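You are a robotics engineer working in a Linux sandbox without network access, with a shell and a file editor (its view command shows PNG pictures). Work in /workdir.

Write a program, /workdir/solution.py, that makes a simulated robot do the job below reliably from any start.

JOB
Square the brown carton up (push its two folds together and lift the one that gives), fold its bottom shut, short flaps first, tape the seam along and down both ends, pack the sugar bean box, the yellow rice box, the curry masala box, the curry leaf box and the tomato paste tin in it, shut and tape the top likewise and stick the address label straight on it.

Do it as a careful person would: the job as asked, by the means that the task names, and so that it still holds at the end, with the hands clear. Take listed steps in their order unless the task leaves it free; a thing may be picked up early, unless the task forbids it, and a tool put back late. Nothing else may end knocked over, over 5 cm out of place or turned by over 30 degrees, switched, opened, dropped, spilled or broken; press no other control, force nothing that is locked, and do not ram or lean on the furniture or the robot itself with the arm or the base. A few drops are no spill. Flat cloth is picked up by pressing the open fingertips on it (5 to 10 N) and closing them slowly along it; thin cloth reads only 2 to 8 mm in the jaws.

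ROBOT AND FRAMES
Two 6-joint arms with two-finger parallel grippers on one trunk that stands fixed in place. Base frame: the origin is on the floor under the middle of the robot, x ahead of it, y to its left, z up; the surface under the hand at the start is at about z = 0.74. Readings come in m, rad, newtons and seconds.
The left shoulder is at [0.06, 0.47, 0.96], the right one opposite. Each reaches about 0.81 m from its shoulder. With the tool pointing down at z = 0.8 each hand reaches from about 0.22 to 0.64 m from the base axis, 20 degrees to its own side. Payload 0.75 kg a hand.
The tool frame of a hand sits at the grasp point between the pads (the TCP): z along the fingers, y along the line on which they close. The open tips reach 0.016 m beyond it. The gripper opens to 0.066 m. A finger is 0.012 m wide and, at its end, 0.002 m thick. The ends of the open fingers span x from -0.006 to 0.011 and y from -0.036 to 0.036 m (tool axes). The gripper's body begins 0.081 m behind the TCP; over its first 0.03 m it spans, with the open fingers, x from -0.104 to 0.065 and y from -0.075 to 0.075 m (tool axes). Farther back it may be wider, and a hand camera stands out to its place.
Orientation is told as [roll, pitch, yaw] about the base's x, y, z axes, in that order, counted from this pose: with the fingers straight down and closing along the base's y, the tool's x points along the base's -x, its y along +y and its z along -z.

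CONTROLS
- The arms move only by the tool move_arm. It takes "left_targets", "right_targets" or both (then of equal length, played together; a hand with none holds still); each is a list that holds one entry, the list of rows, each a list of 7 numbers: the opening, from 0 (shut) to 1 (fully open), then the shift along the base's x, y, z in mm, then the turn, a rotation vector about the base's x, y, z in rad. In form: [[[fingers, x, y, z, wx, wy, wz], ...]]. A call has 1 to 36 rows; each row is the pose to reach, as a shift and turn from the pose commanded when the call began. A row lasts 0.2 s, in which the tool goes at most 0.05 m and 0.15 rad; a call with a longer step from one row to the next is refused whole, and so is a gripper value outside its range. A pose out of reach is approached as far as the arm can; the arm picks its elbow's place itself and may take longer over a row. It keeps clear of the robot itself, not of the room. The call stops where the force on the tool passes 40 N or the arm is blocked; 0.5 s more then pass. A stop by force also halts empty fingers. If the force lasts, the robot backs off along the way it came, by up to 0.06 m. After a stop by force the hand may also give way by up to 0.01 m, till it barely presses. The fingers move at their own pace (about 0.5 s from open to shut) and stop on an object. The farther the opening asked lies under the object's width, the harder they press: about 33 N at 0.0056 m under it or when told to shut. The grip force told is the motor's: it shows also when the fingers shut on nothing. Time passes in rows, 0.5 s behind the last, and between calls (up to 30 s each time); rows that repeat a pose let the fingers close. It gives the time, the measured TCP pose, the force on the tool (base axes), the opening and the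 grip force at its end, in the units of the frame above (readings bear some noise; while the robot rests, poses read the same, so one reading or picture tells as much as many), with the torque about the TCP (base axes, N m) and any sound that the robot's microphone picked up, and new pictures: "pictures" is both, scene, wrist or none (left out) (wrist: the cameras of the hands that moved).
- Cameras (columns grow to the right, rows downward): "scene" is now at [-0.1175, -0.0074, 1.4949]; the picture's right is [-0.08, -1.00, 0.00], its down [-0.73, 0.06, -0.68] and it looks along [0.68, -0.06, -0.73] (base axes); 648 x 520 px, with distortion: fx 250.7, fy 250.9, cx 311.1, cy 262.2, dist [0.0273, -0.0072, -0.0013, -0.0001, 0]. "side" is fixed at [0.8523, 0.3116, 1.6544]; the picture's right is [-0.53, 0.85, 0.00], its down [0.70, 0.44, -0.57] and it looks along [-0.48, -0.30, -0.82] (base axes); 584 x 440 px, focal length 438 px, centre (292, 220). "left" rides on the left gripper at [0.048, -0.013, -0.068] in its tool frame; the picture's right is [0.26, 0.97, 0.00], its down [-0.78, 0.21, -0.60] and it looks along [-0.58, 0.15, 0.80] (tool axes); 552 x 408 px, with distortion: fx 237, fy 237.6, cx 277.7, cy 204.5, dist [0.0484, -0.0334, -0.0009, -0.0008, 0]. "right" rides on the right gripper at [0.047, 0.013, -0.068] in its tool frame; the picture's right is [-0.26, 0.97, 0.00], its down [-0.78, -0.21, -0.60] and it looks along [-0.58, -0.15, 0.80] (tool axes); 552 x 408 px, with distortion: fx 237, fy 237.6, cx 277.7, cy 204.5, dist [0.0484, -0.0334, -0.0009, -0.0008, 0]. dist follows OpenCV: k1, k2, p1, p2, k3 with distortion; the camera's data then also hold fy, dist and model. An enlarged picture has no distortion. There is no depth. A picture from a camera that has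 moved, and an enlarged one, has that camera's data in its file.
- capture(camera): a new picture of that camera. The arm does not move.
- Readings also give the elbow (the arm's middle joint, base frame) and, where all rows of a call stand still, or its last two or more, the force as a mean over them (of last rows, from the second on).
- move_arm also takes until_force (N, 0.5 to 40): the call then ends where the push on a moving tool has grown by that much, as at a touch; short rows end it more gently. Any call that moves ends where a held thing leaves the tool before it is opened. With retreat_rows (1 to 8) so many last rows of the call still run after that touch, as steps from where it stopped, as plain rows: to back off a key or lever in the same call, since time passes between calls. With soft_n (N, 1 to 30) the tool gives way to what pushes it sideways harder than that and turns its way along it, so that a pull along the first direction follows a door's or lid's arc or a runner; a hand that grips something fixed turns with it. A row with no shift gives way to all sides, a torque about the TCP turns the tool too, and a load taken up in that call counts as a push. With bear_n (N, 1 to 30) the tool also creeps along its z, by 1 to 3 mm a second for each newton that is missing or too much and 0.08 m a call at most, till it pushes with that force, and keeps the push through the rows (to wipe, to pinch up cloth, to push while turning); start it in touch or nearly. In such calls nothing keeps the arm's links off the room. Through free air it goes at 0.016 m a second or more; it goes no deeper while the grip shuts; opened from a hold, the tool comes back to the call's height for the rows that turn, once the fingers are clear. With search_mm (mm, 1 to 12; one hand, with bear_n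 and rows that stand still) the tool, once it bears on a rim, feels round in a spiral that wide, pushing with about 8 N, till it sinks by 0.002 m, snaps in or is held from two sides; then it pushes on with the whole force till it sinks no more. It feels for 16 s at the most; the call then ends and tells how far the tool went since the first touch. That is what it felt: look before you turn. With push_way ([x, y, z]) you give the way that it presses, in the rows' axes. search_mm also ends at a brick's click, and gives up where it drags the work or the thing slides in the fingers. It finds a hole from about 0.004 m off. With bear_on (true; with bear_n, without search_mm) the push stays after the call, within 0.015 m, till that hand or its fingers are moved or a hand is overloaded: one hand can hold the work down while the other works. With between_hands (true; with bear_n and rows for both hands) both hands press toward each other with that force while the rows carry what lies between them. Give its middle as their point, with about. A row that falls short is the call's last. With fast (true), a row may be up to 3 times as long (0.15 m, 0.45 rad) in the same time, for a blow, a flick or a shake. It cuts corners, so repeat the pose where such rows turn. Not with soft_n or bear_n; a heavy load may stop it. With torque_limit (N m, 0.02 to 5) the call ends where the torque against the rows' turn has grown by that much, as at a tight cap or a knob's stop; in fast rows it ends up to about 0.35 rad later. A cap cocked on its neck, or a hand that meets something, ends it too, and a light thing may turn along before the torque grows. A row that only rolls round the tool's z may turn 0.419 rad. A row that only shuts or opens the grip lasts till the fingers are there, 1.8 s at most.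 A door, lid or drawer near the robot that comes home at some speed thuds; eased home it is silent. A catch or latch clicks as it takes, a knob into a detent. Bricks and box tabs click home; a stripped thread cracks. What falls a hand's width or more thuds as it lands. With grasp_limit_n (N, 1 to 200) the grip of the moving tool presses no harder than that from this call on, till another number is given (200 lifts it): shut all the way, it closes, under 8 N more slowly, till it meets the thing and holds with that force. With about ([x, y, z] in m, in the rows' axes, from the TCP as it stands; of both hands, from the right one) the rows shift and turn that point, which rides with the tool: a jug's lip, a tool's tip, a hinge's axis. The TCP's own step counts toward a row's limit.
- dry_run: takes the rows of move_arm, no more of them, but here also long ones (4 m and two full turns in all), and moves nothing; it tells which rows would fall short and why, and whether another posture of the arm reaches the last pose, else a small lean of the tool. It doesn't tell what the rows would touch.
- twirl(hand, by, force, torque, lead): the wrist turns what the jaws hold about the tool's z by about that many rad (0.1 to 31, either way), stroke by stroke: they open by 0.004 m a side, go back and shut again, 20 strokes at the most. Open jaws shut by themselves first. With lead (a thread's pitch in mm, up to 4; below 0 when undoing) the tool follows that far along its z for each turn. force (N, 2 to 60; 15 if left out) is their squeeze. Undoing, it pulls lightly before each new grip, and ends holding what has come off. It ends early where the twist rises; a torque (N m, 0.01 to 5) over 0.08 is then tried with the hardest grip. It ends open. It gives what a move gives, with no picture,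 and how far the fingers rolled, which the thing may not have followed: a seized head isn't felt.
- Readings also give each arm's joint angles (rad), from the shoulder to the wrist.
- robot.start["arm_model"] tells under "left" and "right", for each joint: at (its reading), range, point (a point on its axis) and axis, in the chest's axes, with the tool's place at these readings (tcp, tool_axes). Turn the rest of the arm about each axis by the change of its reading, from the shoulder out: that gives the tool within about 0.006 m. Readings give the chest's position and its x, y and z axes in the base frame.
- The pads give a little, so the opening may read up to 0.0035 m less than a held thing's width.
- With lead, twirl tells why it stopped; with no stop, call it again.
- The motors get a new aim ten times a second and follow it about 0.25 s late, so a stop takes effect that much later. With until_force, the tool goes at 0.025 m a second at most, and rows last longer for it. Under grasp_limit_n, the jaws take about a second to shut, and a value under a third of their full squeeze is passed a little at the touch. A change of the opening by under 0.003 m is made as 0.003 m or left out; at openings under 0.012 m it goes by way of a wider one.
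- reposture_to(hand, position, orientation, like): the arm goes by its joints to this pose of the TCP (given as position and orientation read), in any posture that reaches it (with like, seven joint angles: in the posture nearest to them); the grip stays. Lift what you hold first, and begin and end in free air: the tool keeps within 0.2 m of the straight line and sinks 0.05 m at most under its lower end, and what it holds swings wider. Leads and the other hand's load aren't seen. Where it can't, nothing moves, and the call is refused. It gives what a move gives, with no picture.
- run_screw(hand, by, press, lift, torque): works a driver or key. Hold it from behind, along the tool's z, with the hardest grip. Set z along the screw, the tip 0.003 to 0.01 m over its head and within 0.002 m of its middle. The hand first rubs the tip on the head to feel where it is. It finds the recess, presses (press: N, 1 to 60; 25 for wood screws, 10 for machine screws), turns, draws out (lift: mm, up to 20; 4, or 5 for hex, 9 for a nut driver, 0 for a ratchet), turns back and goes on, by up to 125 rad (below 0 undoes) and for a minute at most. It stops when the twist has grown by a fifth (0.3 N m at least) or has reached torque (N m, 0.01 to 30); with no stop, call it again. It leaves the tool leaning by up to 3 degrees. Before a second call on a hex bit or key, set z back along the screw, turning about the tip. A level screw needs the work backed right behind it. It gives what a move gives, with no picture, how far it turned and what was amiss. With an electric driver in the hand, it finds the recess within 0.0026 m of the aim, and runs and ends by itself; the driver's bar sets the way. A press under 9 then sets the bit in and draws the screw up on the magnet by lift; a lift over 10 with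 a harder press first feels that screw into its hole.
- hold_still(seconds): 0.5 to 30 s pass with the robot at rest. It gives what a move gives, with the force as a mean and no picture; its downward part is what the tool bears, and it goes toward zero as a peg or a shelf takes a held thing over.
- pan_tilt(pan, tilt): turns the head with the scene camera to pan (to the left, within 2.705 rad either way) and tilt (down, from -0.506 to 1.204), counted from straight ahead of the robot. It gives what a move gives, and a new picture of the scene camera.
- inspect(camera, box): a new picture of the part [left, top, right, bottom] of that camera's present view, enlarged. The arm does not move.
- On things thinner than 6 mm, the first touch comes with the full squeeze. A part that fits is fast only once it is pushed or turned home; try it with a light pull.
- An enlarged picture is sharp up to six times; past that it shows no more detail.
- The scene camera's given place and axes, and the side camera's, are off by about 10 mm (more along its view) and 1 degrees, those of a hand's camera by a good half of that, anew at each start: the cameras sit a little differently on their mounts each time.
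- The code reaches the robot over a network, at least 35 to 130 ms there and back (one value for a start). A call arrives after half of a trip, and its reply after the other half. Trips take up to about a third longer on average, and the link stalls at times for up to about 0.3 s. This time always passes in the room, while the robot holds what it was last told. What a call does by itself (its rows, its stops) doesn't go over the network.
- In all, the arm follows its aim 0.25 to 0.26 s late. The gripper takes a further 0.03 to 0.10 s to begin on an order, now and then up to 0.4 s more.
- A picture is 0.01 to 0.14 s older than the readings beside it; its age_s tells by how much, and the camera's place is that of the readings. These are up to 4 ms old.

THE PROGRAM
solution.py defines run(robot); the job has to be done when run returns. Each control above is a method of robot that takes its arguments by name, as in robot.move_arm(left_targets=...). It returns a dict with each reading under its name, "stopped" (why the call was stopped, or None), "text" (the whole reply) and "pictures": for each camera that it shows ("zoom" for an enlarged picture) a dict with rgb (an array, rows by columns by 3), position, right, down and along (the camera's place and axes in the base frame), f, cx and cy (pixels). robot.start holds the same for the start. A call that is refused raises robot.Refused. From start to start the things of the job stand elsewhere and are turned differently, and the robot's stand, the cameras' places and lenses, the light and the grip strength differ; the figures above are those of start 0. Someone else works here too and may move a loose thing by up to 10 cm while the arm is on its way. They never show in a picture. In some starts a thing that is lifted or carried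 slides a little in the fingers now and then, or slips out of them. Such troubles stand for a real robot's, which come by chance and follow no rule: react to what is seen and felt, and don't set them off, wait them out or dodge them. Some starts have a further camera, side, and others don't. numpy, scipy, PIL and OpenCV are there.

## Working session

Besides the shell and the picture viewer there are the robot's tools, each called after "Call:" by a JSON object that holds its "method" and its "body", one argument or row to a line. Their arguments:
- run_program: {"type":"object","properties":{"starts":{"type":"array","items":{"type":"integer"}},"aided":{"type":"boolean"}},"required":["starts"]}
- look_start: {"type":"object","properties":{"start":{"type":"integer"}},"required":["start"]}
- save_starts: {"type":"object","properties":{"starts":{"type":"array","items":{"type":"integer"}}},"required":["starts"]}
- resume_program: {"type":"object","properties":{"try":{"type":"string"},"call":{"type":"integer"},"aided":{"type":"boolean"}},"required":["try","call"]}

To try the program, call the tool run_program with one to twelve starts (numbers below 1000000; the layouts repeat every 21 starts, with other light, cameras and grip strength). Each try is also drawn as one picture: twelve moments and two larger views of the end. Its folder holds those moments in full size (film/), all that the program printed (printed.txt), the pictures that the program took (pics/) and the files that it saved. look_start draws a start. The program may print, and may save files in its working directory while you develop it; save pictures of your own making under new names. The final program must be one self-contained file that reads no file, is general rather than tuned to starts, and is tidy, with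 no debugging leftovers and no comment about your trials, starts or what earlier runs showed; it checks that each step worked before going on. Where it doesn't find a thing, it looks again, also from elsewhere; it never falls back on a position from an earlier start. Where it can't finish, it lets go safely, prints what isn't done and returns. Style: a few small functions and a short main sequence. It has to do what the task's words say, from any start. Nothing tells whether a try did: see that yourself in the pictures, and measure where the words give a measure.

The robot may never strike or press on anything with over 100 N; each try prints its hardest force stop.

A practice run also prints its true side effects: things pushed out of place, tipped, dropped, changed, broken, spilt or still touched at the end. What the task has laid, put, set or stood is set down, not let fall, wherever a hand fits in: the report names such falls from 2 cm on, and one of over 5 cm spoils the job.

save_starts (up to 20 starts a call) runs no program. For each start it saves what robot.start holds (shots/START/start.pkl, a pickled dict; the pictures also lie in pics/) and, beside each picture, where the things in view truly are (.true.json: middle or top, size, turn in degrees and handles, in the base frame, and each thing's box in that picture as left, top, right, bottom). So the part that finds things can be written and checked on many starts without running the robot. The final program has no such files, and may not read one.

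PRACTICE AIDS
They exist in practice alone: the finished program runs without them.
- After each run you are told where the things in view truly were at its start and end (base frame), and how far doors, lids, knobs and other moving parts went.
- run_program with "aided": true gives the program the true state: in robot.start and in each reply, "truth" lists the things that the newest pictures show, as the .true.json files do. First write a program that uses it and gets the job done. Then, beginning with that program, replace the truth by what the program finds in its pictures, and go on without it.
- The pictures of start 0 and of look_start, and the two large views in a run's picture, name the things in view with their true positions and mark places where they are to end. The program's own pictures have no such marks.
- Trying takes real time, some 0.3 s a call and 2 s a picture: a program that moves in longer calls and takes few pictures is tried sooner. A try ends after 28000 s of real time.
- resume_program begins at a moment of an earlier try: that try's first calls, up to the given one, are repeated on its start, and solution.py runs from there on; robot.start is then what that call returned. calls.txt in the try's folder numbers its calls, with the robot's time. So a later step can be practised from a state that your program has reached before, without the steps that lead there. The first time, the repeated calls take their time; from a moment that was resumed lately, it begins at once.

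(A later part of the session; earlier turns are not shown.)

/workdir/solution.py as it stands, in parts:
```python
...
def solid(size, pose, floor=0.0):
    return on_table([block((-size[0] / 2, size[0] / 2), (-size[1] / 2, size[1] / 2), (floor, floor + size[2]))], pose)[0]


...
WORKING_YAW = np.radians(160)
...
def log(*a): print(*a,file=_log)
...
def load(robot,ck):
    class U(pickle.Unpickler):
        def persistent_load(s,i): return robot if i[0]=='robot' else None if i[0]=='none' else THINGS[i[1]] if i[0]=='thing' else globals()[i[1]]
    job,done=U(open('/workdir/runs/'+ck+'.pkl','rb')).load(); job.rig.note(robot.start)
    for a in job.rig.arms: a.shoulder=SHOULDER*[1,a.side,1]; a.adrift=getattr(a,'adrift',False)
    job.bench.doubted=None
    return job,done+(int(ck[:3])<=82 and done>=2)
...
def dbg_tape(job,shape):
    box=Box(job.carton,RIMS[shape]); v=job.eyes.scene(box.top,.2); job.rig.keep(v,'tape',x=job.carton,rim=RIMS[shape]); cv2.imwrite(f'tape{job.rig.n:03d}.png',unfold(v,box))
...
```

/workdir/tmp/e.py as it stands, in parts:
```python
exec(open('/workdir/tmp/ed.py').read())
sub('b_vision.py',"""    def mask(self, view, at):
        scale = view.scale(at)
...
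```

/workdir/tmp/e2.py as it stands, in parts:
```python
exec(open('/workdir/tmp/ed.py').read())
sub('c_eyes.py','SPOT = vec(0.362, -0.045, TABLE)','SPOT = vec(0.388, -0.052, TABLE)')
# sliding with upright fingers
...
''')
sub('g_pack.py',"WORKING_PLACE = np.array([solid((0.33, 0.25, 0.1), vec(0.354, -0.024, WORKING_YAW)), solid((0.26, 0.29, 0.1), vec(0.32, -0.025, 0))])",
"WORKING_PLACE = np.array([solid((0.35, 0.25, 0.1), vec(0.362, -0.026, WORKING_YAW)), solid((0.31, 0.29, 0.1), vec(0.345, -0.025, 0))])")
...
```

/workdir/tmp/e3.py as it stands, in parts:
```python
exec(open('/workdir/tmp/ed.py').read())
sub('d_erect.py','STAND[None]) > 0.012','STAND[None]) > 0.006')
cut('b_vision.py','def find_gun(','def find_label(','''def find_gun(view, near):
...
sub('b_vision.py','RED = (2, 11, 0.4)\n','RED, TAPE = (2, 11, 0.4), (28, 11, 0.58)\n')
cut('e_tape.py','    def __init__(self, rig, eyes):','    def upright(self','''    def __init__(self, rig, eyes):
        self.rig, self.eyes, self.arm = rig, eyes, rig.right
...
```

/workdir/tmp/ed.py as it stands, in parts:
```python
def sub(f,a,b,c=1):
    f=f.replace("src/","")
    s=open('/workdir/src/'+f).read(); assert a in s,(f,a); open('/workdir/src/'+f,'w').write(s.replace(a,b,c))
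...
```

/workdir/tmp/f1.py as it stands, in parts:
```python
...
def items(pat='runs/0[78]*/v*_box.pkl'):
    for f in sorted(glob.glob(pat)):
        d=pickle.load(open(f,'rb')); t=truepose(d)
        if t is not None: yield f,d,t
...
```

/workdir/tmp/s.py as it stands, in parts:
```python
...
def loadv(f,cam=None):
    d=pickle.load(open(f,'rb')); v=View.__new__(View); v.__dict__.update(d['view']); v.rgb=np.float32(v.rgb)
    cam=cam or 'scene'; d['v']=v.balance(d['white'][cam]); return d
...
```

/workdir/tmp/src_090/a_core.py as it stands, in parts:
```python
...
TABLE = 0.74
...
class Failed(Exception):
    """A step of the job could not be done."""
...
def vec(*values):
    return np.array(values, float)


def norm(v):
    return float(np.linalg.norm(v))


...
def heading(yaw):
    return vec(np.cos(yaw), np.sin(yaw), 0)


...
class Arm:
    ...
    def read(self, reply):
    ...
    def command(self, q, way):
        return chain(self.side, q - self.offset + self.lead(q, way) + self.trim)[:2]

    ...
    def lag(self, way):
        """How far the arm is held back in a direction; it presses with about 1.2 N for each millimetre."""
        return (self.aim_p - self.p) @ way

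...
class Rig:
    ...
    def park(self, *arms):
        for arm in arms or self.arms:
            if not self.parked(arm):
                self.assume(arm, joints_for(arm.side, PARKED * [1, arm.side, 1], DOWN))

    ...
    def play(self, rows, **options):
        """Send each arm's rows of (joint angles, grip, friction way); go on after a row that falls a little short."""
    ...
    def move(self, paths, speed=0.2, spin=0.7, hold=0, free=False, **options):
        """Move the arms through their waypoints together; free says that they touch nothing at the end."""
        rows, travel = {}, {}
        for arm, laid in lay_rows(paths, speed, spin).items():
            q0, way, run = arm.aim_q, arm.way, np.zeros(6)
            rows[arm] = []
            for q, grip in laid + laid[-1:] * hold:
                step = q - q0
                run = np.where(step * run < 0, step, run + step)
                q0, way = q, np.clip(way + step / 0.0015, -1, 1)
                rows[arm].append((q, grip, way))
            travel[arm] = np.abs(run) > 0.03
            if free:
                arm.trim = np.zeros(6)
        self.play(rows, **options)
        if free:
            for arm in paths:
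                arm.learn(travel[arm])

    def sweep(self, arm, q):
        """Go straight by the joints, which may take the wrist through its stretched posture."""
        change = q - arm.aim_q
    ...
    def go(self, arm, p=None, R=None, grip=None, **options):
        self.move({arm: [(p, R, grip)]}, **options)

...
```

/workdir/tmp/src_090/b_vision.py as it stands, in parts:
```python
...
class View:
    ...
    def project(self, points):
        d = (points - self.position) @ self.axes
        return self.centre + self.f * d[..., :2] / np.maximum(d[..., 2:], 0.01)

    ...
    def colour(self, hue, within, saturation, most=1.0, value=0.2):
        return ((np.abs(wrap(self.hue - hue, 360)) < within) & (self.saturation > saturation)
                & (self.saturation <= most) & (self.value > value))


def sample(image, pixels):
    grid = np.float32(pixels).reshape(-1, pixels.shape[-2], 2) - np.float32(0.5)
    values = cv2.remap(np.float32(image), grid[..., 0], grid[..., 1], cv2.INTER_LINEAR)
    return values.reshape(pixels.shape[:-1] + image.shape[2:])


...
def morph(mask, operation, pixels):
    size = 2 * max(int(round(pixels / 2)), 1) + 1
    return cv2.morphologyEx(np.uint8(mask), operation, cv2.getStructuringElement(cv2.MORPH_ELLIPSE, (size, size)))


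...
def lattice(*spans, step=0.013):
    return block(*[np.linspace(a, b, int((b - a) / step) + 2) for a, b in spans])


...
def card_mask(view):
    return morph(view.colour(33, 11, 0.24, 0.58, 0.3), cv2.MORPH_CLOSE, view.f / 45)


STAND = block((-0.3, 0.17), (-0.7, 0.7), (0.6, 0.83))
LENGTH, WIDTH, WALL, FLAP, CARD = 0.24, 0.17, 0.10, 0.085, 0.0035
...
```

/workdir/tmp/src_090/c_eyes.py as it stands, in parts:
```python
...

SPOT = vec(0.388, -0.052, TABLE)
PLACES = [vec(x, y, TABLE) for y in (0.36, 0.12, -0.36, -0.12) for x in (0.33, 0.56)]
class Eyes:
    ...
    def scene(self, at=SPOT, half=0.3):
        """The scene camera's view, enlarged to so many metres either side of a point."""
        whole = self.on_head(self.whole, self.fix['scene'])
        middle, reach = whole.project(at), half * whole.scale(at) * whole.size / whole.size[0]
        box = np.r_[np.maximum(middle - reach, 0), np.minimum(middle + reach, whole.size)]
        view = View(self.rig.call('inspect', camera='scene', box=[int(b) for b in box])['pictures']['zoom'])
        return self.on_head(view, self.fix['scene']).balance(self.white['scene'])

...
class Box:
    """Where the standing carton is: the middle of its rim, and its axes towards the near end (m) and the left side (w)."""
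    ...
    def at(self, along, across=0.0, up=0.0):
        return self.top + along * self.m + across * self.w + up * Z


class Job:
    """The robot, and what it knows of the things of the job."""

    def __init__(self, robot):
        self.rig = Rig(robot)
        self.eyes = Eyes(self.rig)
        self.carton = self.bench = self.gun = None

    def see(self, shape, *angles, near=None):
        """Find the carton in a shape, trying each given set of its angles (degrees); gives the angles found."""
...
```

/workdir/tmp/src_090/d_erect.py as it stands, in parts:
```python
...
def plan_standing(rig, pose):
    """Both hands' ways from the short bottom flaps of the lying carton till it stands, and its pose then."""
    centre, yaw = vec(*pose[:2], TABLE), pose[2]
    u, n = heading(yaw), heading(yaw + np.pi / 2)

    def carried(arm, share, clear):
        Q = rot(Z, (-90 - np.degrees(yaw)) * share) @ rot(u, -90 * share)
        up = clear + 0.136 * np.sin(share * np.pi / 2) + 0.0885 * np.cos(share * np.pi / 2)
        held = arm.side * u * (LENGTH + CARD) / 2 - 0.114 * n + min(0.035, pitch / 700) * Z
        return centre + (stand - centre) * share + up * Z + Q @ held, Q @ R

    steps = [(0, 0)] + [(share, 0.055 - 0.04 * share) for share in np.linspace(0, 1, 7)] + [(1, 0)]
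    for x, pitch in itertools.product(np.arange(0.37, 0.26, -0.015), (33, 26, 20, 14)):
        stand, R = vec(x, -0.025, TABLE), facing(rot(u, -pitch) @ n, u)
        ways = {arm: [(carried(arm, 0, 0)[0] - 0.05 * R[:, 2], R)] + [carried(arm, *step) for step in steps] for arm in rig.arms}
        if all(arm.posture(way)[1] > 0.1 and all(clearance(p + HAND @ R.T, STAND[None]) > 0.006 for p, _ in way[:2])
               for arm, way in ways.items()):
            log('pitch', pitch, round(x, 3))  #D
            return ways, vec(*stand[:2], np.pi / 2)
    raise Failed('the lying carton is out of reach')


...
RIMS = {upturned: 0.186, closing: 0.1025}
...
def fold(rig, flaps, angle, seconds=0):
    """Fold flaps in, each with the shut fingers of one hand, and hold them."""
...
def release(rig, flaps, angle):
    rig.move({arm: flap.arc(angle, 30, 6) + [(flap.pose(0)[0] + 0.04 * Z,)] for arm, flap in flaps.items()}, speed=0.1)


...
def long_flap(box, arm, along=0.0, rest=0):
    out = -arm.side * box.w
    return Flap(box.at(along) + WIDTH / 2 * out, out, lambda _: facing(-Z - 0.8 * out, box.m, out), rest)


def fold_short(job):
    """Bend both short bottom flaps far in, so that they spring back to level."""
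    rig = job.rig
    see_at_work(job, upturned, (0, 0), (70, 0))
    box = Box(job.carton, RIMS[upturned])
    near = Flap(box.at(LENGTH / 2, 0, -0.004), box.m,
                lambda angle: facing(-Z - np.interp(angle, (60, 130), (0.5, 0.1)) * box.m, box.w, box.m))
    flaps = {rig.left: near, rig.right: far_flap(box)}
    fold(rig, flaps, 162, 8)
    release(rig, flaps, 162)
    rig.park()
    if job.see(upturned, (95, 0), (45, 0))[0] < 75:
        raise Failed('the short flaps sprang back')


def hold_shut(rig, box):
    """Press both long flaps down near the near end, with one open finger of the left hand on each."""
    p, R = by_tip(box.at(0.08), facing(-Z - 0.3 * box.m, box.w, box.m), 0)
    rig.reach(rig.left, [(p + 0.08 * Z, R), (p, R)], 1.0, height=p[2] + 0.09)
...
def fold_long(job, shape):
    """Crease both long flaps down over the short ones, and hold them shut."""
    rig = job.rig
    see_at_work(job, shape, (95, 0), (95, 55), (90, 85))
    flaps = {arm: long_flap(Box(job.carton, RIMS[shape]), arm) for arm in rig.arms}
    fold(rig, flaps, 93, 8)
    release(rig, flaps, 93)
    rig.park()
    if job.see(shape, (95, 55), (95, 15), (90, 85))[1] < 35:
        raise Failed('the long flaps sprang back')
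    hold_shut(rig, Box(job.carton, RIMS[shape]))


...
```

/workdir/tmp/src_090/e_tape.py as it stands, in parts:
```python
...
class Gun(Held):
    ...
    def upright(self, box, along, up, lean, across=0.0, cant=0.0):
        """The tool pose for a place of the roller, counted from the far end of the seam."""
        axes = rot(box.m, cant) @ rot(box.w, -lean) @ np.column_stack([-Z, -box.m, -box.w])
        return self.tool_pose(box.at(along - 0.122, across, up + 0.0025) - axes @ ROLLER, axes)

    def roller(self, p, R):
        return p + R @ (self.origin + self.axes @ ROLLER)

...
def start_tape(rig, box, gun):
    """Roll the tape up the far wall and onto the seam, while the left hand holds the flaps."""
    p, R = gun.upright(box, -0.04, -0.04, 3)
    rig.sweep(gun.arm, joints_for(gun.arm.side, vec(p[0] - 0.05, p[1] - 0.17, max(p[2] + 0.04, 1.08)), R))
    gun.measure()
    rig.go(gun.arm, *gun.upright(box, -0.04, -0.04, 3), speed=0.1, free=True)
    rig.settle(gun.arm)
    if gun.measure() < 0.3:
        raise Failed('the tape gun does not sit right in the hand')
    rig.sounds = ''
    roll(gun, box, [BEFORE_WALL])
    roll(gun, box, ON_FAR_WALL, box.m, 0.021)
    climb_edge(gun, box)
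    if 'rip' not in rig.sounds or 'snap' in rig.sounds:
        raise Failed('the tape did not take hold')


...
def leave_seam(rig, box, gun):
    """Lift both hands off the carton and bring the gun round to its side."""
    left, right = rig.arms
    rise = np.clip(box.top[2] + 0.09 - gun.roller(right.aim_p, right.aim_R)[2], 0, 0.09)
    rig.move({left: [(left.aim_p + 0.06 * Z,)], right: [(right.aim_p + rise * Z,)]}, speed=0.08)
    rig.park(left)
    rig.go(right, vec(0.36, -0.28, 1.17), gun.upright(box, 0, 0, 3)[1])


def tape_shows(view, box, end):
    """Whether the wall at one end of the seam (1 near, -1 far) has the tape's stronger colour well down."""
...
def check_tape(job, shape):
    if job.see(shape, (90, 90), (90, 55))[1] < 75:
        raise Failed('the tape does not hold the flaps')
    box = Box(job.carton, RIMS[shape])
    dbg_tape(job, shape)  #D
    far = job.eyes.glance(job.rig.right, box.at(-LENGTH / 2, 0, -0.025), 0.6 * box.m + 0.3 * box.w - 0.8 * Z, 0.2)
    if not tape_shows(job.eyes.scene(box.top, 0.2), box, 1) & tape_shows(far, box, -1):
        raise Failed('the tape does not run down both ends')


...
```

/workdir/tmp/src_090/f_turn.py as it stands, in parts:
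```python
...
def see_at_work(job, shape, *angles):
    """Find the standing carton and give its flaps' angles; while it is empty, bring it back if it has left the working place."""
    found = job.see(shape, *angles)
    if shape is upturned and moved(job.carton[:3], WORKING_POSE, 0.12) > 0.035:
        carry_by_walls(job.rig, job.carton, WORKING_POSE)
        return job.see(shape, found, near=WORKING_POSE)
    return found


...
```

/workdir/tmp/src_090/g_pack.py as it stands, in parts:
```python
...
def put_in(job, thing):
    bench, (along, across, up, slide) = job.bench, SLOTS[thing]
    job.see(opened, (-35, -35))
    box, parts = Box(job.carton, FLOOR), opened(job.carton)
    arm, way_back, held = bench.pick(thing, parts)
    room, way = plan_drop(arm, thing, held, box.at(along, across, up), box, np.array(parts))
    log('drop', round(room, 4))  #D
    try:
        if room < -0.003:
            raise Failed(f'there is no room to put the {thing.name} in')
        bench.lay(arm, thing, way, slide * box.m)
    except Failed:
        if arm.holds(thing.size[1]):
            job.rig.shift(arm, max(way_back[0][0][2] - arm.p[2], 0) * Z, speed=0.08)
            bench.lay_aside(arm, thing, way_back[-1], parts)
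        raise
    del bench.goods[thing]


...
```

```bash
cd /workdir; cat > tmp/e1.py <<'E'
exec(open('/workdir/tmp/ed.py').read())
sub('a_core.py','''            if free:
                arm.trim = np.zeros(6)
        self.play(rows, **options)
''','''            if free:
                arm.trim = np.zeros(6)
            way = rows[arm][0][2]
            if norm(arm.command(arm.aim_q, way)[0] - arm.sent[0]) > 0.022:
                log(f'[{self.n}] slack', arm.name, round(norm(arm.command(arm.aim_q, way)[0] - arm.sent[0]), 3))  #D
                slack[arm] = [(arm.aim_q, arm.grip, (arm.way + way) / 2)]
        self.play(slack)
        self.play(rows, **options)
''')
sub('a_core.py','''        """Move the arms through their waypoints together; free says that they touch nothing at the end."""
        rows, travel = {}, {}
''','''        """Move the arms through their waypoints together; free says that they touch nothing at the end.

        Where the joints' friction turns round, its slack is taken up first, lest the standing arm count as blocked."""
        rows, travel, slack = {}, {}, {}
''')
sub('b_vision.py','''    return morph(view.colour(33, 11, 0.24, 0.58, 0.3), cv2.MORPH_CLOSE, view.f / 45)''','''    paper = (view.saturation < 0.22) & (view.value > 1.1)
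    return morph(view.colour(33, 11, 0.24, 0.58, 0.3), cv2.MORPH_CLOSE, view.f / 45) & ~paper''')
sub('c_eyes.py','''        return self.top + along * self.m + across * self.w + up * Z
''','''        return self.top + along * self.m + across * self.w + up * Z

    def lightness(self, view, along):
        """How light the darkest part of a patch on the seam is, against the near wall: level card is lighter, a gap darker."""
        def values(*spans):
            return sample(view.value, view.project(self.top + lattice(*spans, step=0.005) @ [self.m, self.w, Z]))

        wall = np.median(values((0.122, 0.122), (-0.06, 0.06), (-0.08, -0.02)))
        return np.percentile(values((along - 0.02, along + 0.02), (-0.035, 0.035), (0.002, 0.002)), 10) / wall
''')
sub('d_erect.py','''    if job.see(upturned, (95, 0), (45, 0))[0] < 75:
        raise Failed('the short flaps sprang back')
''','''    job.see(upturned, (95, 0), (45, 0))
    box = Box(job.carton, RIMS[upturned])
    view = job.eyes.scene(box.top, 0.2)
    log('level', [round(float(box.lightness(view, along)), 2) for along in (0.085, -0.085)])  #D
    if min(box.lightness(view, along) for along in (0.085, -0.085)) < 1.2:
        raise Failed('the short flaps sprang back')
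''')
sub('d_erect.py','''    flaps = {arm: long_flap(Box(job.carton, RIMS[shape]), arm) for arm in rig.arms}
    fold(rig, flaps, 93, 8)
    release(rig, flaps, 93)
    rig.park()
    if job.see(shape, (95, 55), (95, 15), (90, 85))[1] < 35:
        raise Failed('the long flaps sprang back')
''','''    for _ in range(2):
        flaps = {arm: long_flap(Box(job.carton, RIMS[shape]), arm) for arm in rig.arms}
        fold(rig, flaps, 93, 8)
        release(rig, flaps, 93)
        rig.park()
        if job.see(shape, (95, 55), (95, 15), (90, 85))[1] > 35:
            break
''')
sub('d_erect.py','''    u, n = heading(yaw), heading(yaw + np.pi / 2)

    def carried(arm, share, clear):''','''    u, n = heading(yaw), heading(yaw + np.pi / 2)
    swing_room = max(STAND[-1, 0] + 0.19 + 0.12 * abs(u[0]) - centre[0], 0) * X

    def carried(arm, share, clear):''')
sub('d_erect.py','''        return centre + (stand - centre) * share + up * Z + Q @ held, Q @ R''','''        return centre + (stand - centre) * share + swing_room * (1 - share) * (clear > 0) + up * Z + Q @ held, Q @ R''')
sub('c_eyes.py','SPOT = vec(0.388, -0.052, TABLE)','SPOT = vec(0.383, -0.066, TABLE)')
sub('e_tape.py','''    rise = np.clip(box.top[2] + 0.09 - gun.roller(right.aim_p, right.aim_R)[2], 0, 0.09)
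    rig.move({left: [(left.aim_p + 0.06 * Z,)], right: [(right.aim_p + rise * Z,)]}, speed=0.08)
''','''    roller = gun.roller(right.p, right.R) - box.at(-LENGTH / 2)
    behind_wall = roller @ box.m < 0 and roller[2] < 0
    off = -0.15 * box.w - (0.02 + right.lag(box.m)) * box.m if behind_wall else np.clip(0.09 - roller[2], 0, 0.09) * Z
    rig.move({left: [(left.aim_p + 0.06 * Z,)], right: [(right.aim_p + off,)]}, speed=0.08)
''')
sub('e_tape.py','''    if job.see(shape, (90, 90), (90, 55))[1] < 75:
        raise Failed('the tape does not hold the flaps')
    box = Box(job.carton, RIMS[shape])
    dbg_tape(job, shape)  #D
''','''    job.see(shape, (90, 90), (90, 55))
    box = Box(job.carton, RIMS[shape])
    dbg_tape(job, shape)  #D
    view = job.eyes.scene(box.top, 0.2)
    log('shut', round(float(box.lightness(view, 0)), 2))  #D
    if box.lightness(view, 0) < 0.8:
        raise Failed('the tape does not hold the flaps')
''')
sub('e_tape.py','tape_shows(job.eyes.scene(box.top, 0.2), box, 1)','tape_shows(view, box, 1)')
sub('e_tape.py','p, R = gun.upright(box, -0.04, -0.04, 3)','p, R = gun.upright(box, -0.034, -0.04, 3)')
sub('e_tape.py','rig.go(gun.arm, *gun.upright(box, -0.04, -0.04, 3), speed=0.1, free=True)','rig.go(gun.arm, *gun.upright(box, -0.034, -0.04, 3), speed=0.1, free=True)')
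sub('f_turn.py','WORKING_POSE, 0.12) > 0.035','WORKING_POSE, 0.12) > 0.03')
sub('g_pack.py','if room < -0.003:','if room < 0.004:')
E
python3 tmp/e1.py && cat > tmp/g3.py <<'E'
exec(open('/workdir/tmp/s.py').read())
rows=pickle.load(open('/workdir/tmp/rows.pkl','rb'))
F={}
for r in rows:
    s,l=r[3],r[4]
    k='open' if s and np.mean(s)<30 else 'short' if s and np.mean(s)>70 and max(l or [0])<30 else 'long' if l and 30<np.mean(l)<75 else 'shut' if l and np.mean(l)>80 else 'other'
    d=loadv(r[0]); v=d['v']; box=Box(d['x'],RIMS[globals()[r[1]]])
    F.setdefault(k,[]).append((min(box.lightness(v,a) for a in(.085,-.085)),box.lightness(v,0)))
for k,v in F.items(): A=np.sort(np.array(v),0); print(k,A[:4,0],A[-4:,0],'|',A[:4,1],A[-4:,1])
E
python3 tmp/g3.py; grep -n "WORKING_PLACE =" src/g_pack.py; grep -h "^see upturned" runs/086_start*/log.txt | awk 'NR%9==0' | head -20; ./b.sh 086_start48/ck158 5 0; tail -3 solution.py
```

```text
open [0.317 0.323 0.414 0.416] [1.01  1.012 1.023 1.077] | [0.495 0.503 0.538 0.544] [0.802 0.834 0.842 1.489]
short [1.359 1.525 1.53  1.532] [2.142 2.143 2.199 2.201] | [0.095 0.142 0.148 0.161] [0.327 0.33  0.458 0.463]
long [0.357 0.594 0.595 0.686] [1.02  1.025 1.053 1.125] | [0.009 0.015 0.016 0.017] [0.065 0.068 0.084 1.01 ]
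shut [1.657 1.657 1.667 1.676] [2.345 2.369 2.384 2.454] | [1.685 1.69  1.695 1.702] [2.409 2.436 2.448 2.536]
other [0.266 0.28  1.812] [0.266 0.28  1.812] | [0.074 0.453 0.454] [0.074 0.453 0.454]
13:WORKING_PLACE = np.array([solid((0.35, 0.25, 0.1), vec(0.362, -0.026, WORKING_YAW)), solid((0.31, 0.29, 0.1), vec(0.345, -0.025, 0))])
see upturned [ 0.3779 -0.0175] [137.7  90.3  -4.6] 1.46 
see upturned [ 0.3902 -0.0577] [160.7  87.8  86.1] 1.33 
see upturned [ 0.3899 -0.0532] [159.7  95.3  55.3] 1.62 
see upturned [ 0.3954 -0.053 ] [158.7 103.9   0.2] 1.63 
see upturned [ 0.3959 -0.0551] [159.5   0.4   1.6] 1.77 
see upturned [ 0.3182 -0.0234] [90.4  0.2  6.9] 1.4 
see upturned [ 0.3714 -0.0251] [90.6  0.2  2.7] 1.67 
see upturned [ 0.307  -0.0193] [90.3  0.4  2.1] 1.65 
see upturned [ 0.4002 -0.0593] [161.1  85.1  89.5] 1.56 
see upturned [ 0.3948 -0.0575] [160.7  97.6  97.3] 1.67 
see upturned [ 0.4056 -0.0556] [161.8  87.1  89.2] 1.62 
see upturned [ 0.404  -0.0554] [162.1  70.4  -0.2] 1.38 
see upturned [ 0.4087 -0.0568] [161.8  89.4  79.4] 1.69 
    log('DONE'); return job
SNAP=0
def run(robot): go(robot,'086_start48/ck158',5)
```

```bash
cd /workdir; python3 - <<'E'
exec(open('/workdir/tmp/ed.py').read())
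sub('g_pack.py','solid((0.35, 0.25, 0.1), vec(0.362, -0.026, WORKING_YAW))','solid((0.35, 0.265, 0.1), vec(0.359, -0.033, WORKING_YAW))')
sub('e_tape.py','box.lightness(view, 0) < 0.8','box.lightness(view, 0) < 1')
E
./b.sh 086_start48/ck158 5 0; grep -c "0.265" solution.py; grep checkpoint runs/086_start48/log.txt
```

```text
1
checkpoint 57 finding the carton 67 cpu 6
checkpoint 107 squaring the carton up 138 cpu 10
checkpoint 126 standing it up 167 cpu 11
checkpoint 145 turning it to the working place 198 cpu 11
checkpoint 158 folding the short bottom flaps 229 cpu 12
```

Call:
{"method": "resume_program", "body": {
  "try": "086_start48",
  "call": 158,
  "aided": true
}}

```text
start 48: the program ran to its end; ended at 392 s after 94 calls; force stops 0; side effects: none; picture: runs/090_start48/film.png
truly, at the start (base frame, m): brown carton middle [0.37, -0.054, 0.742], turned -84.0 degrees; sugar bean box middle [0.46, 0.331, 0.761], turned -103.0 degrees; brown carton inside top [0.325, -0.058, 0.828], turned -84.0 degrees; yellow rice box middle [0.296, 0.207, 0.761], turned -29.0 degrees; curry masala box middle [0.44, 0.176, 0.755], turned 24.0 degrees; curry leaf box middle [0.283, 0.305, 0.754], turned -5.0 degrees; tomato paste tin middle [0.26, -0.394, 0.759], turned -61.0 degrees; address label middle [0.645, 0.067, 0.815], turned -51.0 degrees; brown carton left wall middle [0.366, -0.019, 0.749], turned to 2.0 degrees (shut 90.0, open 0.0); brown carton front bottom flap middle [0.276, -0.063, 0.742], turned to 0.0 degrees (shut 90.0, open 0.0); brown carton left bottom flap middle [0.277, -0.028, 0.749], turned to 0.0 degrees (shut 90.0, open 0.0); brown carton back wall middle [0.386, -0.223, 0.752], turned to 178.0 degrees (shut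 90.0, open 0.0); brown carton back bottom flap middle [0.293, -0.232, 0.752], turned to 0.0 degrees (shut 90.0, open 0.0); brown carton front top flap middle [0.463, -0.045, 0.742], turned to 0.0 degrees (shut 90.0, open 0.0); brown carton left top flap middle [0.456, -0.01, 0.749], turned to 0.0 degrees (shut 90.0, open 0.0); brown carton back top flap middle [0.479, -0.214, 0.752], turned to 0.0 degrees (shut 90.0, open 0.0)
truly, at the end (base frame, m): brown carton middle [0.363, -0.135, 0.876], turned -20.0 degrees; sugar bean box middle [0.46, 0.331, 0.761], turned -103.0 degrees; brown carton inside top [0.393, -0.054, 0.921], turned -20.0 degrees; yellow rice box middle [0.296, 0.207, 0.761], turned -29.0 degrees; curry masala box middle [0.44, 0.176, 0.755], turned 24.0 degrees; curry leaf box middle [0.283, 0.305, 0.754], turned -5.0 degrees; tomato paste tin middle [0.26, -0.394, 0.759], turned -61.0 degrees; address label middle [0.645, 0.067, 0.815], turned -51.0 degrees; red tape gun middle [0.496, -0.447, 0.769], turned 35.0 degrees; brown carton front bottom flap middle [0.378, -0.095, 0.927], turned to 90.1 degrees (shut 90.0, open 0.0); brown carton right bottom flap middle [0.471, -0.08, 0.923], turned to 91.0 degrees (shut 90.0, open 0.0); brown carton front top flap middle [0.364, -0.135, 0.783], turned to 1.0 degrees (shut 90.0, open 0.0); brown carton right wall middle [0.511, -0.096, 0.876], turned to 87.8 degrees (shut 90.0, open 0.0); brown carton left bottom flap middle [0.321, -0.029, 0.922], turned to 91.4 degrees (shut 90.0, open 0.0); brown carton back bottom flap middle [0.414, -0.015, 0.927], turned to 90.3 degrees (shut 90.0, open 0.0); brown carton left wall middle [0.281, -0.013, 0.876], turned to 87.8 degrees (shut 90.0, open 0.0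)
truly, parts that move: brown carton left wall turns from 90 (shut) to 0 (open) degrees: 2 at the start, 2 to 88 on the way, 87.8 at the end; brown carton front bottom flap turns from 90 (shut) to 0 (open) degrees: 0 at the start, -0.2 to 90.1 on the way, 90.1 at the end; brown carton left bottom flap turns from 90 (shut) to 0 (open) degrees: 0 at the start, 0 to 99 on the way, 91.4 at the end; brown carton back wall turns from 90 (shut) to 0 (open) degrees: 178 at the start, 92 to 178 on the way, 92.2 at the end; brown carton back bottom flap turns from 90 (shut) to 0 (open) degrees: 0 at the start, -1.1 to 90.3 on the way, 90.3 at the end; brown carton front top flap turns from 90 (shut) to 0 (open) degrees: 0 at the start, 0 to 1.9 on the way, 1 at the end; brown carton left top flap turns from 90 (shut) to 0 (open) degrees: 0 at the start, 0 to 0 on the way, 0 at the end; brown carton back top flap turns from 90 (shut) to 0 (open) degrees: 0 at the start, -1 to 1.5 on the way, 0.2 at the end
```

```bash
cd /workdir; cut -c1-150 runs/090_start48/log.txt | head -110
```

```text
see upturned [ 0.396  -0.0533] [159.8 102.5  -0.2] 1.71 
[159]  fbf=-0 ftf=0 kbf=-1 kw=92 lbf=99 rbf=100 rw=88 ([0.36, -0.133, 0.876], -21.0, 90)
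[164] held fbf=85 ftf=2 kbf=79 kw=92 lbf=92 lw=88 rbf=91 rw=88 ([0.359, -0.134, 0.876], -21.0, 90)
[164]  l p[ 0.411 -0.014  0.952] dp[-1 -4 11] dR[-1.2 -0.3  0.1] f[ 4 -5  8] w0.0 q[0.7 0.7 1.  0.7 1.2 1.8]
[164]  r p[ 0.382 -0.094  0.949] dp[1 2 7] dR[ 1.2 -0.9 -0.3] f[2 4 8] w0.0 q[0.7 0.2 1.9 0.6 0.5 2.2]
see upturned [ 0.3945 -0.0534] [159.7  93.8  47.4] 1.58 
[169]  fbf=52 ftf=1 kbf=47 kw=92 lbf=92 rbf=91 rw=88 ([0.359, -0.133, 0.876], -21.0, 90)
[173] hold l p[ 0.316 -0.027  0.944] dp[ 1 -3 16] dR[-1.3 -1.   0.2] f[ 0 -4 20] w0.0648 q[ 1.2  0.6  1.1 -0.2  1.2 -2.3]
gun lies [ 0.4357 -0.5105  0.6136] 1 home [ 0.4357 -0.5104  0.6133]
gun at hand [ 0.4357 -0.5105  0.6136] [ 0.4359 -0.5105  0.6144] 0.9
[179] gun [[0.496, -0.447, 0.769], 36.0, 0]
[183] pinch r p[ 0.469 -0.488  0.762] dp[ 0 -1 -1] dR[-0.5 -0.1  0.3] f[-6  0  6] w0.0217 q[-0.3  0.5  2.2 -1.3 -0.6 -2.6]
gun [1.8 0.7 3. ] [-0.1 -2.1 -0. ] 0.42
gun [1.5 0.2 0.5] [ 0.1  1.  -0.1] 0.69
[190] slack right 0.034
  192 (-0.016, -0.04, 3.0) [-0.  0.  5.] [-10.  11.  -0.]  [-0.2 -0.3  0.4]
  193 (0.016, -0.04, 3.0, 0.004) [-20.  -2.   5.] [-13.   9.  -0.] r [-0.1 -2.6  0.1]
  194 (0.016, -0.04, 3.0, 0.004) [-18.  -2.   4.] [-11.   9.  -1.]  [-0.1 -2.6  0.3]
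[194] slack right 0.03
  196 (0.016, -0.012, 3.0, 0.004) [-17.  -2.  -1.] [ 3. -9. -9.] r [ 0.5 -2.3  0.2]
[196] slack right 0.037
  198 (0.013, 0.001, 5.0) [-1.  2.  9.] [-7.  7. -1.]  [-0.7 -0.7  0.1]
  199 (0.018, 0.007, 8.0) [-0.  1.  5.] [-8. 10. -0.]  [-0.5 -0.2 -0.3]
  200 (0.029, -0.011, 10.0, -0.006, 3.3) [-4. -2. 19.] [-7.  8.  6.] r [-1.9 -1.1 -0.3]
  201 (0.08, -0.011, 10.0, -0.006, 3.3) [-7. -3. 20.] [-4.  8.  6.] rr [-2.1 -1.5 -0.1]
[201] slack left 0.033
  206 (0.08, -0.011, 10.0, -0.006, 3.3) [-5. -3. 20.] [-3.  4.  1.]  [-2.2 -1.4 -0.3]
  207 (0.16, -0.011, 15.0, -0.006, 3.3) [-7. -2. 20.] [-3.  7.  6.] rr [-2.3 -1.3  0.4]
  208 (0.24, -0.011, 25.0, -0.006, 2.5) [-16.  -1.  17.] [-2. -5.  6.] rr [-1.  -2.7  1.1]
[209] slack left 0.023
[211] slack right 0.028
  213 (0.256, -0.002, 25.0) [2. 4. 8.] [ 0.  7. -3.]  [-1.   0.4 -0.3]
[213] slack right 0.029
  215 (0.27, -0.004, 30.0) [-1.  2.  4.] [-2. -4. -6.]  [-0.5  0.1 -0.7]
  216 (0.274, -0.008, 45.0) [2. 1. 2.] [-5. -6. -6.]  [-0.3  0.3 -0.6]
  217 (0.266, -0.016, 58.0) [-1. -0.  1.] [-0.  0. -2.]  [-0.5 -0.1 -0.4]
[217] slack right 0.028
  219 (0.248, -0.016, 58.0) [6. 2. 1.] [ 9.  7. -3.]  [-1.2  1.1  0. ]
  220 (0.226, -0.018, 58.0) [13.  3. -0.] [10.  8. -5.] r [-1.7  2.2  0.1]
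  221 (0.226, -0.018, 58.0) [11.  4. -1.] [10.  8. -4.]  [-1.9  2.1  0.2]
[221] slack right 0.027
  223 (0.226, -0.035, 58.0) [11.  4. -5.] [ 6. -1. -1.] r [-1.5  2.1  0.2]
  224 (0.226, -0.058, 57.0) [11.  5. -3.] [ 7. -0. -1.]  [-1.3  1.7  0.4]
[224] slack right 0.026
  226 (0.228, -0.058, 50.0) [ 8.  4. -0.] [ 8.  8. -5.]  [-1.8  1.7 -0.3]
  227 (0.231, -0.058, 44.0) [6. 6. 5.] [ 4.  1. -7.]  [-1.7  1.2  0.2]
  228 (0.234, -0.058, 38.0) [ 5.  9. 10.] [ 5.  3. -5.]  [-1.8  1.1  0.3]
  229 (0.238, -0.058, 32.0) [ 6.  9. 11.] [ 4.  1. -6.]  [-2.   1.  -0.1]
[229] slack right 0.027
  231 (0.29, -0.045, 35.0) [-1.  3.  1.] [-3. -6. -7.]  [-0.3  0.2 -0.5]
[232]  text: ['heard: snap']
  232 (0.31, 0.03, 50.0) [-1.  0.  2.] [-6. -8. -7.]  [-0.4  0.1 -0.6]
[234] slack right 0.026
[243] gun [[0.496, -0.446, 0.771], 34.0, 1]
[243] down r p[ 0.465 -0.49   0.764] dp[1 0 1] dR[-0.3  0.1  0.3] f[ 4 -2 -9] w0.0217 q[-0.4  0.6  2.3 -1.2 -0.7 -2.8]
see upturned [ 0.3981 -0.0548] [160.7  86.8  89.4] 1.69 
[247]  fbf=90 ftf=1 kbf=90 kw=92 lbf=91 rbf=91 rw=88 ([0.363, -0.135, 0.876], -20.0, 90)
shut 1.86
tape 1 [0.26, 0.3, 0.28, 0.27, 0.26, 0.25, 0.01]
tape -1 [0.31, 0.29, 0.29, 0.29, 0.01, 0.0, 0.01]
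checkpoint 252 shutting and taping the bottom 392 cpu 3
DONE
```

```bash
cd /workdir; grep -n -B6 -A3 "not found" runs/086_start59/log.txt | cut -c1-170 | head -60; grep -n -B12 "did not open" runs/086_start46/log.txt | cut -c1-170 | head -50
```

```text
1-calibration 0.78 24 [ 0.3411 -0.0101 -1.5926]
2-checkpoint 57 finding the carton 70 cpu 6
3-gun lies [ 0.3944 -0.3147  0.2635] 1 home [ 0.3944 -0.3147  0.2635]
4-[58] gun [[0.476, -0.277, 0.769], 15.0, 0]
5:[95] TROUBLE the tomato paste tin was not found attempt:1178 make_room:1098 look:1861 seek:1868 seek:891
6-[95]  l p[0.33  0.42  1.048] dp[ 0  0 -2] dR[0.2 0.2 0.1] f[2 0 0] w0.0659 q[ 0.2 -0.3  1.9 -0.   1.5  0.2]
7-[95]  r p[ 0.33  -0.42   1.044] dp[ 0  0 -6] dR[-0.3  0.8 -0.1] f[ 0  0 -4] w0.0659 q[ 0.2 -0.3  1.9 -0.   1.5  0.2]
8-[96]  kbf=0 ktf=0 kw=178 lbf=0 ltf=0 lw=2
--
184-[410] curry leaf box [[0.398, 0.286, 0.754], 77.0, 0]
185-[412] down l p[0.393 0.286 0.77 ] dp[-1  0  0] dR[-0.1  0.  -0.2] f[ 2 -1  1] w0.0659 q[ 0.4  0.5  2.   0.3  0.7 -1.6]
186-drop 0.01
187-[419] set l p[ 0.391 -0.004  0.818] dp[ 0  1 -1] dR[ 0.2 -0.1 -0.1] f[-2  4  5] w0.0448 q[ 1.   1.   0.8 -0.2  1.4  2.3]
188-see opened [ 0.3822 -0.0329] [158.9 -33.3 -34.5] 1.63 
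189-[423]  ftf=-34 ktf=-36 ltf=-0 rtf=0 ([0.358, -0.117, 0.792], 159.0, 90)
190:[459] TROUBLE the tomato paste tin was not found put_in:1955 pick:1879 seek:1868 seek:891
191-[459]  l p[0.331 0.42  1.049] dp[ 1  0 -1] dR[-0.1  0.1  0.2] f[ 2 -1  0] w0.0547 q[ 0.2 -0.3  1.9  0.   1.5  0.2]
192-[459]  r p[ 0.33  -0.42   1.044] dp[ 0  0 -6] dR[-0.2  1.  -0.1] f[ 1  0 -3] w0.0334 q[ 0.2 -0.3  1.9  0.   1.5  0.2]
193-[460]  ftf=-34 ktf=-36 ltf=-0 rtf=0 ([0.358, -0.117, 0.792], 159.0, 90)
194-see opened [ 0.3821 -0.0329] [158.9 -33.2 -34.5] 1.62 
195-[461]  ftf=-34 ktf=-36 ltf=-0 rtf=0 ([0.358, -0.117, 0.792], 159.0, 90)
196:[497] TROUBLE the tomato paste tin was not found put_in:1955 pick:1879 seek:1868 seek:891
197-[497]  l p[0.331 0.42  1.049] dp[ 1  0 -1] dR[0.2 0.2 0.2] f[ 2  0 -1] w0.0547 q[ 0.2 -0.3  1.9 -0.   1.5  0.2]
198-[497]  r p[ 0.33  -0.419  1.044] dp[ 0  1 -6] dR[-0.2  0.8 -0.2] f[ 0  1 -4] w0.0334 q[ 0.2 -0.3  1.9 -0.   1.5  0.2]
199-[498]  ftf=-34 ktf=-36 ltf=-0 rtf=0 ([0.358, -0.117, 0.792], 159.0, 90)
11--0.0016 -0.0007 [0.0019 0.     0.0042] [-0.7  0.8 15. ] [ 0.4 -0.5  1.8]
12--0.0016 -0.0001 [0.0019 0.0001 0.0001] [ 0.  -0.2 14.3] [ 0.4 -0.5  3.1]
13--0.0016 -0.0001 [ 0.0019  0.0001 -0.0021] [-0.3 -0.7 13.3] [ 3.7  0.2 -1. ]
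14--0.0015 0.0004 [ 0.0018  0.0001 -0.0028] [ 0.6 -0.9 13. ] [ 5.7 -0.1 -2.6]
15--0.0015 0.0003 [ 0.0018  0.0001 -0.0002] [-0.8 -0.6 12.3] [ 5.8  0.2 -3.1]
16--0.0014 0.0048 [0.0017 0.0001 0.    ] [-1.1  1.  14.8] [ 5.6 -4.  -3.5]
17--0.0011 0.0097 [0.0014 0.0001 0.0001] [-1.2  1.1 14.8] [ 8.1 -6.2 -3.1]
18--0.0011 0.0156 [ 0.0013  0.0002 -0.0001] [-1.1  3.7 16.4] [  8.7 -10.7  -2.3]
19--0.001 0.0188 [ 0.0012  0.0001 -0.0001] [-0.9  3.3 17.7] [  9.  -14.   -3.3]
20-[96] 28: 0.0245 l p[0.275 0.1   0.756] dp[1 1 2] dR[-0.2 -0.2  0.1] f[0 0 2] w0.0 q[1.  0.5 2.1 0.3 0.3 2.7]
21-[96] 28: 0.0245 r p[ 0.415 -0.278  0.836] dp[1 0 2] dR[-0.1 -0.3 -0.1] f[ 0  0 -4] w0.0 q[0.4 0.4 1.9 0.4 0.9 1.4]
22-[96]  fbf=0 kbf=0 ktf=0 kw=178 lbf=0 ltf=0 lw=2 ([0.339, -0.018, 0.742], -70.0, 0)
23:[98] TROUBLE the carton did not open attempt:1181 raise_fold:1161
--
35--0.0017 -0.0001 [0.0017 0.     0.0043] [-0.3 -1.1 13.7] [ 0.3 -0.5  2.6]
36--0.0017 -0.0 [ 0.0017  0.     -0.0005] [ 0.5 -1.4 12.3] [-0.4 -0.9  2.2]
37--0.0016 0.0003 [ 0.0017  0.     -0.001 ] [ 0.3 -1.  11.5] [ 3.4 -0.1  0. ]
38--0.0016 0.0005 [ 0.0017  0.     -0.0021] [ 0.  -0.6 11.6] [ 5.2  0.  -2.6]
39--0.0016 0.0006 [ 0.0017  0.     -0.0013] [ 0.4 -2.1 10.6] [ 4.4  0.  -2.9]
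40--0.0016 0.0034 [ 0.0017  0.     -0.0009] [ 0.2  0.2 13.2] [ 7.2 -1.8 -3.8]
41--0.0015 0.0089 [ 0.0016 -0.0001 -0.0009] [-0.4  1.  13.5] [ 7.8 -5.1 -3.4]
42--0.0015 0.0145 [ 0.0016 -0.0001 -0.001 ] [-0.1  2.5 15. ] [ 9.8 -9.6 -3. ]
43--0.0013 0.02 [ 0.0013 -0.0001 -0.0011] [-1.9  4.6 18.3] [ 10.3 -13.7  -3.5]
44-[143] 28: 0.0257 l p[0.273 0.106 0.755] dp[1 0 1] dR[-0.2 -0.3  0. ] f[ 1 -2  3] w0.0 q[1.  0.5 2.1 0.3 0.2 2.7]
45-[143] 28: 0.0257 r p[ 0.416 -0.271  0.834] dp[0 0 1] dR[ 0.  -0.2  0. ] f[ 0 -2 -3] w0.0 q[0.4 0.4 1.9 0.4 0.9 1.4]
46-[143]  fbf=0 ftf=0 kbf=0 ktf=0 kw=178 lbf=0 ltf=0 lw=2 ([0.341, -0.011, 0.742], -70.0, 0)
47:[145] TROUBLE the carton did not open attempt:1181 raise_fold:1161
```

```bash
cd /workdir; sed -n 48,80p runs/086_start46/log.txt | cut -c1-150; ls runs/086_start59/pics | sed -n 1,400p | grep png | tr '\n' ' ' | cut -c1-1500; python3 mont.py 086_start59 '096_scene,460_scene' 2 640
```

```text
[145]  l p[0.271 0.115 0.757] dp[0 0 0] dR[ 0.  -0.1  0.3] f[ 3 -5 -4] w0.0 q[1.  0.5 2.1 0.2 0.3 2.8]
[145]  r p[ 0.418 -0.285  0.77 ] dp[-2  0  0] dR[-0.1  0.1  0.1] f[ 4  1 -4] w0.0 q[0.3 0.5 1.9 0.4 0.8 1.3]
[146]  fbf=0 kbf=0 ktf=0 kw=178 lbf=0 ltf=0 lw=2 ([0.341, -0.011, 0.742], -70.0, 0)
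gun lies [ 0.2876 -0.4705  0.1204] 1 home [ 0.2957 -0.4483  0.1622]
[159] gun [[0.371, -0.443, 0.769], 7.0, 0]
room [ 0.3719 -0.0908 -1.2129] [0. 0. 0.] []
slid [-0.0002  0.0001 -0.0001]
[171]  kbf=0 ktf=0 kw=178 ([0.341, -0.011, 0.742], -70.0, 0)
still flat 0.0001 0.98
[180] down l p[0.272 0.115 0.755] dp[ 0 -3  1] dR[-0.2 -0.1 -0.3] f[ 0  0 15] w0.0 q[1.  0.5 2.1 0.2 0.3 2.7]
[180] down r p[ 0.434 -0.313  0.755] dp[0 0 1] dR[ 0.4 -0.  -0. ] f[ 1 -1 16] w0.0 q[0.3 0.6 1.9 0.4 0.8 1.2]
-0.0022 -0.0 [0.0018 0.0001 0.0023] [ 0.1 -0.3 13.9] [ 0.4 -1.   3. ]
-0.0022 0.0001 [0.0018 0.0001 0.0003] [-0.4 -1.  12.3] [ 0.4 -0.8  3.2]
-0.0022 0.0007 [0.0018 0.0001 0.0004] [ 0.3 -1.2 11.8] [1.1 0.  1.5]
-0.0022 -0.0002 [ 0.0018  0.0001 -0.0001] [ 0.6 -2.2 11. ] [ 3.2 -0.7  1.8]
-0.0022 0.0001 [ 0.0018  0.0001 -0.0003] [ 0.6 -1.2 10.8] [ 1.  -0.3  0.2]
-0.0021 0.0032 [ 0.0017  0.0001 -0.0004] [ 0.9  0.4 11.5] [ 2.8 -2.  -1.4]
-0.0017 0.0087 [ 0.0013 -0.0002 -0.0007] [-0.1  1.9 15.7] [ 6.9 -4.4 -2.2]
-0.0012 0.0138 [ 0.0008 -0.0002 -0.001 ] [-0.2  5.4 16.5] [ 7.9 -9.8 -2.4]
-0.0001 0.0183 [-0.0003 -0.     -0.001 ] [-2.8  9.3 20.4] [  9.5 -12.1  -2.6]
0.0018 0.0194 [-0.0019 -0.0004 -0.001 ] [-6.  14.1 22.1] [  7.8 -14.7  -0.8]
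[191] 28: 0.0107 l p[0.273 0.119 0.755] dp[-1  5  1] dR[ 0.7  0.6 -0.1] f[-3  7  1] w0.0 q[1.  0.5 2.1 0.3 0.3 2.6]
[191] 28: 0.0107 r p[ 0.422 -0.272  0.834] dp[  7 -10   2] dR[-0.5 -0.6 -0.7] f[ 3 -8 -1] w0.0 q[0.4 0.4 1.8 0.3 0.9 1.4]
[191]  fbf=0 ftf=0 kbf=0 ktf=0 kw=152 lbf=0 ltf=0 lw=28 ([0.34, 0.002, 0.742], -69.0, 0)
[192] 87 l p[0.288 0.076 0.774] dp[-2  5 -8] dR[ 1.   0.4 -0.4] f[ 2  1 -5] w0.0 q[1.  0.5 2.1 1.4 0.1 1.5]
[192] 87 r p[ 0.391 -0.183  0.926] dp[ 5  0 10] dR[ 1.1 -1.2 -0.4] f[-2 -5 12] w0.0 q[0.6 0.3 1.7 0.3 1.1 1.7]
[192]  fbf=0 ftf=-0 kbf=0 ktf=0 kw=86 lbf=0 ltf=0 lw=94 ([0.357, -0.043, 0.755], -69.0, 6)
[195] 135 r p[ 0.346 -0.067  0.875] dp[4 1 6] dR[ 0.6 -0.7 -0.3] f[-3 -7  8] w0.0 q[0.9 0.5 1.5 0.3 1.  1.9]
[195]  fbf=0 ftf=0 kbf=-1 ktf=0 kw=45 lbf=1 ltf=0 lw=135 ([0.362, -0.039, 0.742], -73.0, 0)
see tube [ 0.3606 -0.0301] [-73.3] 1.68 
[200]  kbf=-1 ltf=0 lw=93 rbf=-0 rtf=-0 rw=93 ([0.362, -0.037, 0.742], -73.0, 0)
checkpoint 200 squaring the carton up 267 cpu 16
see tube [ 0.3605 -0.03  ] [-73.4] 1.68 
000_left.png 000_right.png 000_scene.png 000_side.png 003_zoom.png 004_zoom.png 007_left.png 009_left.png 011_left.png 013_left.png 016_left.png 018_left.png 021_left.png 023_left.png 025_left.png 027_left.png 030_left.png 032_left.png 036_right.png 038_right.png 041_right.png 043_right.png 045_right.png 048_right.png 050_right.png 052_right.png 055_right.png 057_right.png 059_right.png 062_right.png 064_zoom.png 069_zoom.png 070_zoom.png 071_zoom.png 072_zoom.png 073_zoom.png 074_zoom.png 075_zoom.png 076_zoom.png 077_zoom.png 078_zoom.png 079_zoom.png 080_zoom.png 081_zoom.png 082_zoom.png 085_left.png 089_left.png 093_left.png 097_left.png 101_right.png 105_right.png 109_right.png 113_right.png 115_scene.png 116_zoom.png 117_zoom.png 118_zoom.png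 119_zoom.png 120_zoom.png 121_zoom.png 122_zoom.png 123_zoom.png 124_zoom.png 125_zoom.png 126_zoom.png 127_zoom.png 128_zoom.png 129_zoom.png 132_left.png 136_left.png 140_left.png 144_left.png 147_right.png 151_right.png 155_right.png 158_right.png 161_zoom.png 162_zoom.png 163_zoom.png 171_zoom.png 195_zoom.png 196_zoom.png 216_zoom.png 217_zoom.png 234_zoom.png 235_zoom.png 249_zoom.png 250_zoom.png 261_zoom.png 267_zoom.png 272_zoom.png 281_zoom.png 285_zoom.png 331_zoom.png 332_zoom.png 334_right.png 337_zoom.png 338_zoom.png 339_zoom.png 358_zoom.png 359_zoom.png 380_zoom.png 381_zoom.png 382_zoom.png 387_left.png 400_zoom.png 401_zoom.png 406_left.png 421_zoom.png 422_zoom.png 427_left.png 440_zoom.png 441_zoom.png 446_lefTraceback (most recent call last):
  File "/workdir/mont.py", line 20, in <module>
    cv2.imwrite('/workdir/tmp/m.png',np.vstack([np.hstack(ims[i:i+cols]) for i in range(0,len(ims),cols)])); print(run,len(fs))
                                     ~~~~~~~~~^^^^^^^^^^^^^^^^^^^^^^^^^^^^^^^^^^^^^^^^^^^^^^^^^^^^^^^^^^^^
    return _nx.concatenate(arrs, 0, dtype=dtype, casting=casting)
           ~~~~~~~~~~~~~~~^^^^^^^^^^^^^^^^^^^^^^^^^^^^^^^^^^^^^^^
ValueError: need at least one array to concatenate
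```

View /workdir/tmp/m.png

```text
The path /workdir/tmp/m.png does not exist. Please provide a valid path.
```

```bash
cd /workdir; python3 mont.py 086_start59 '115_scene,081_zoom,113_right,109_right,158_right,080_zoom' 3 520; grep -n "tin" runs/086_start59/log.txt | cut -c1-200
```

```text
/workdir/runs/086_start59 6
5:[95] TROUBLE the tomato paste tin was not found attempt:1178 make_room:1098 look:1861 seek:1868 seek:891
111:checkpoint 295 shutting and taping the bottom 530 cpu 17
146:checkpoint 336 setting it upright 617 cpu 28
190:[459] TROUBLE the tomato paste tin was not found put_in:1955 pick:1879 seek:1868 seek:891
196:[497] TROUBLE the tomato paste tin was not found put_in:1955 pick:1879 seek:1868 seek:891
202:tomato paste tin [ 0.2317 -0.2476  0.    ] right 0.01
204:[539] tomato paste tin [[0.231, -0.248, 0.759], 164.0, 0]
227:checkpoint 584 shutting the top 1148 cpu 37
286:checkpoint 683 putting the tape gun back 1330 cpu 40
```

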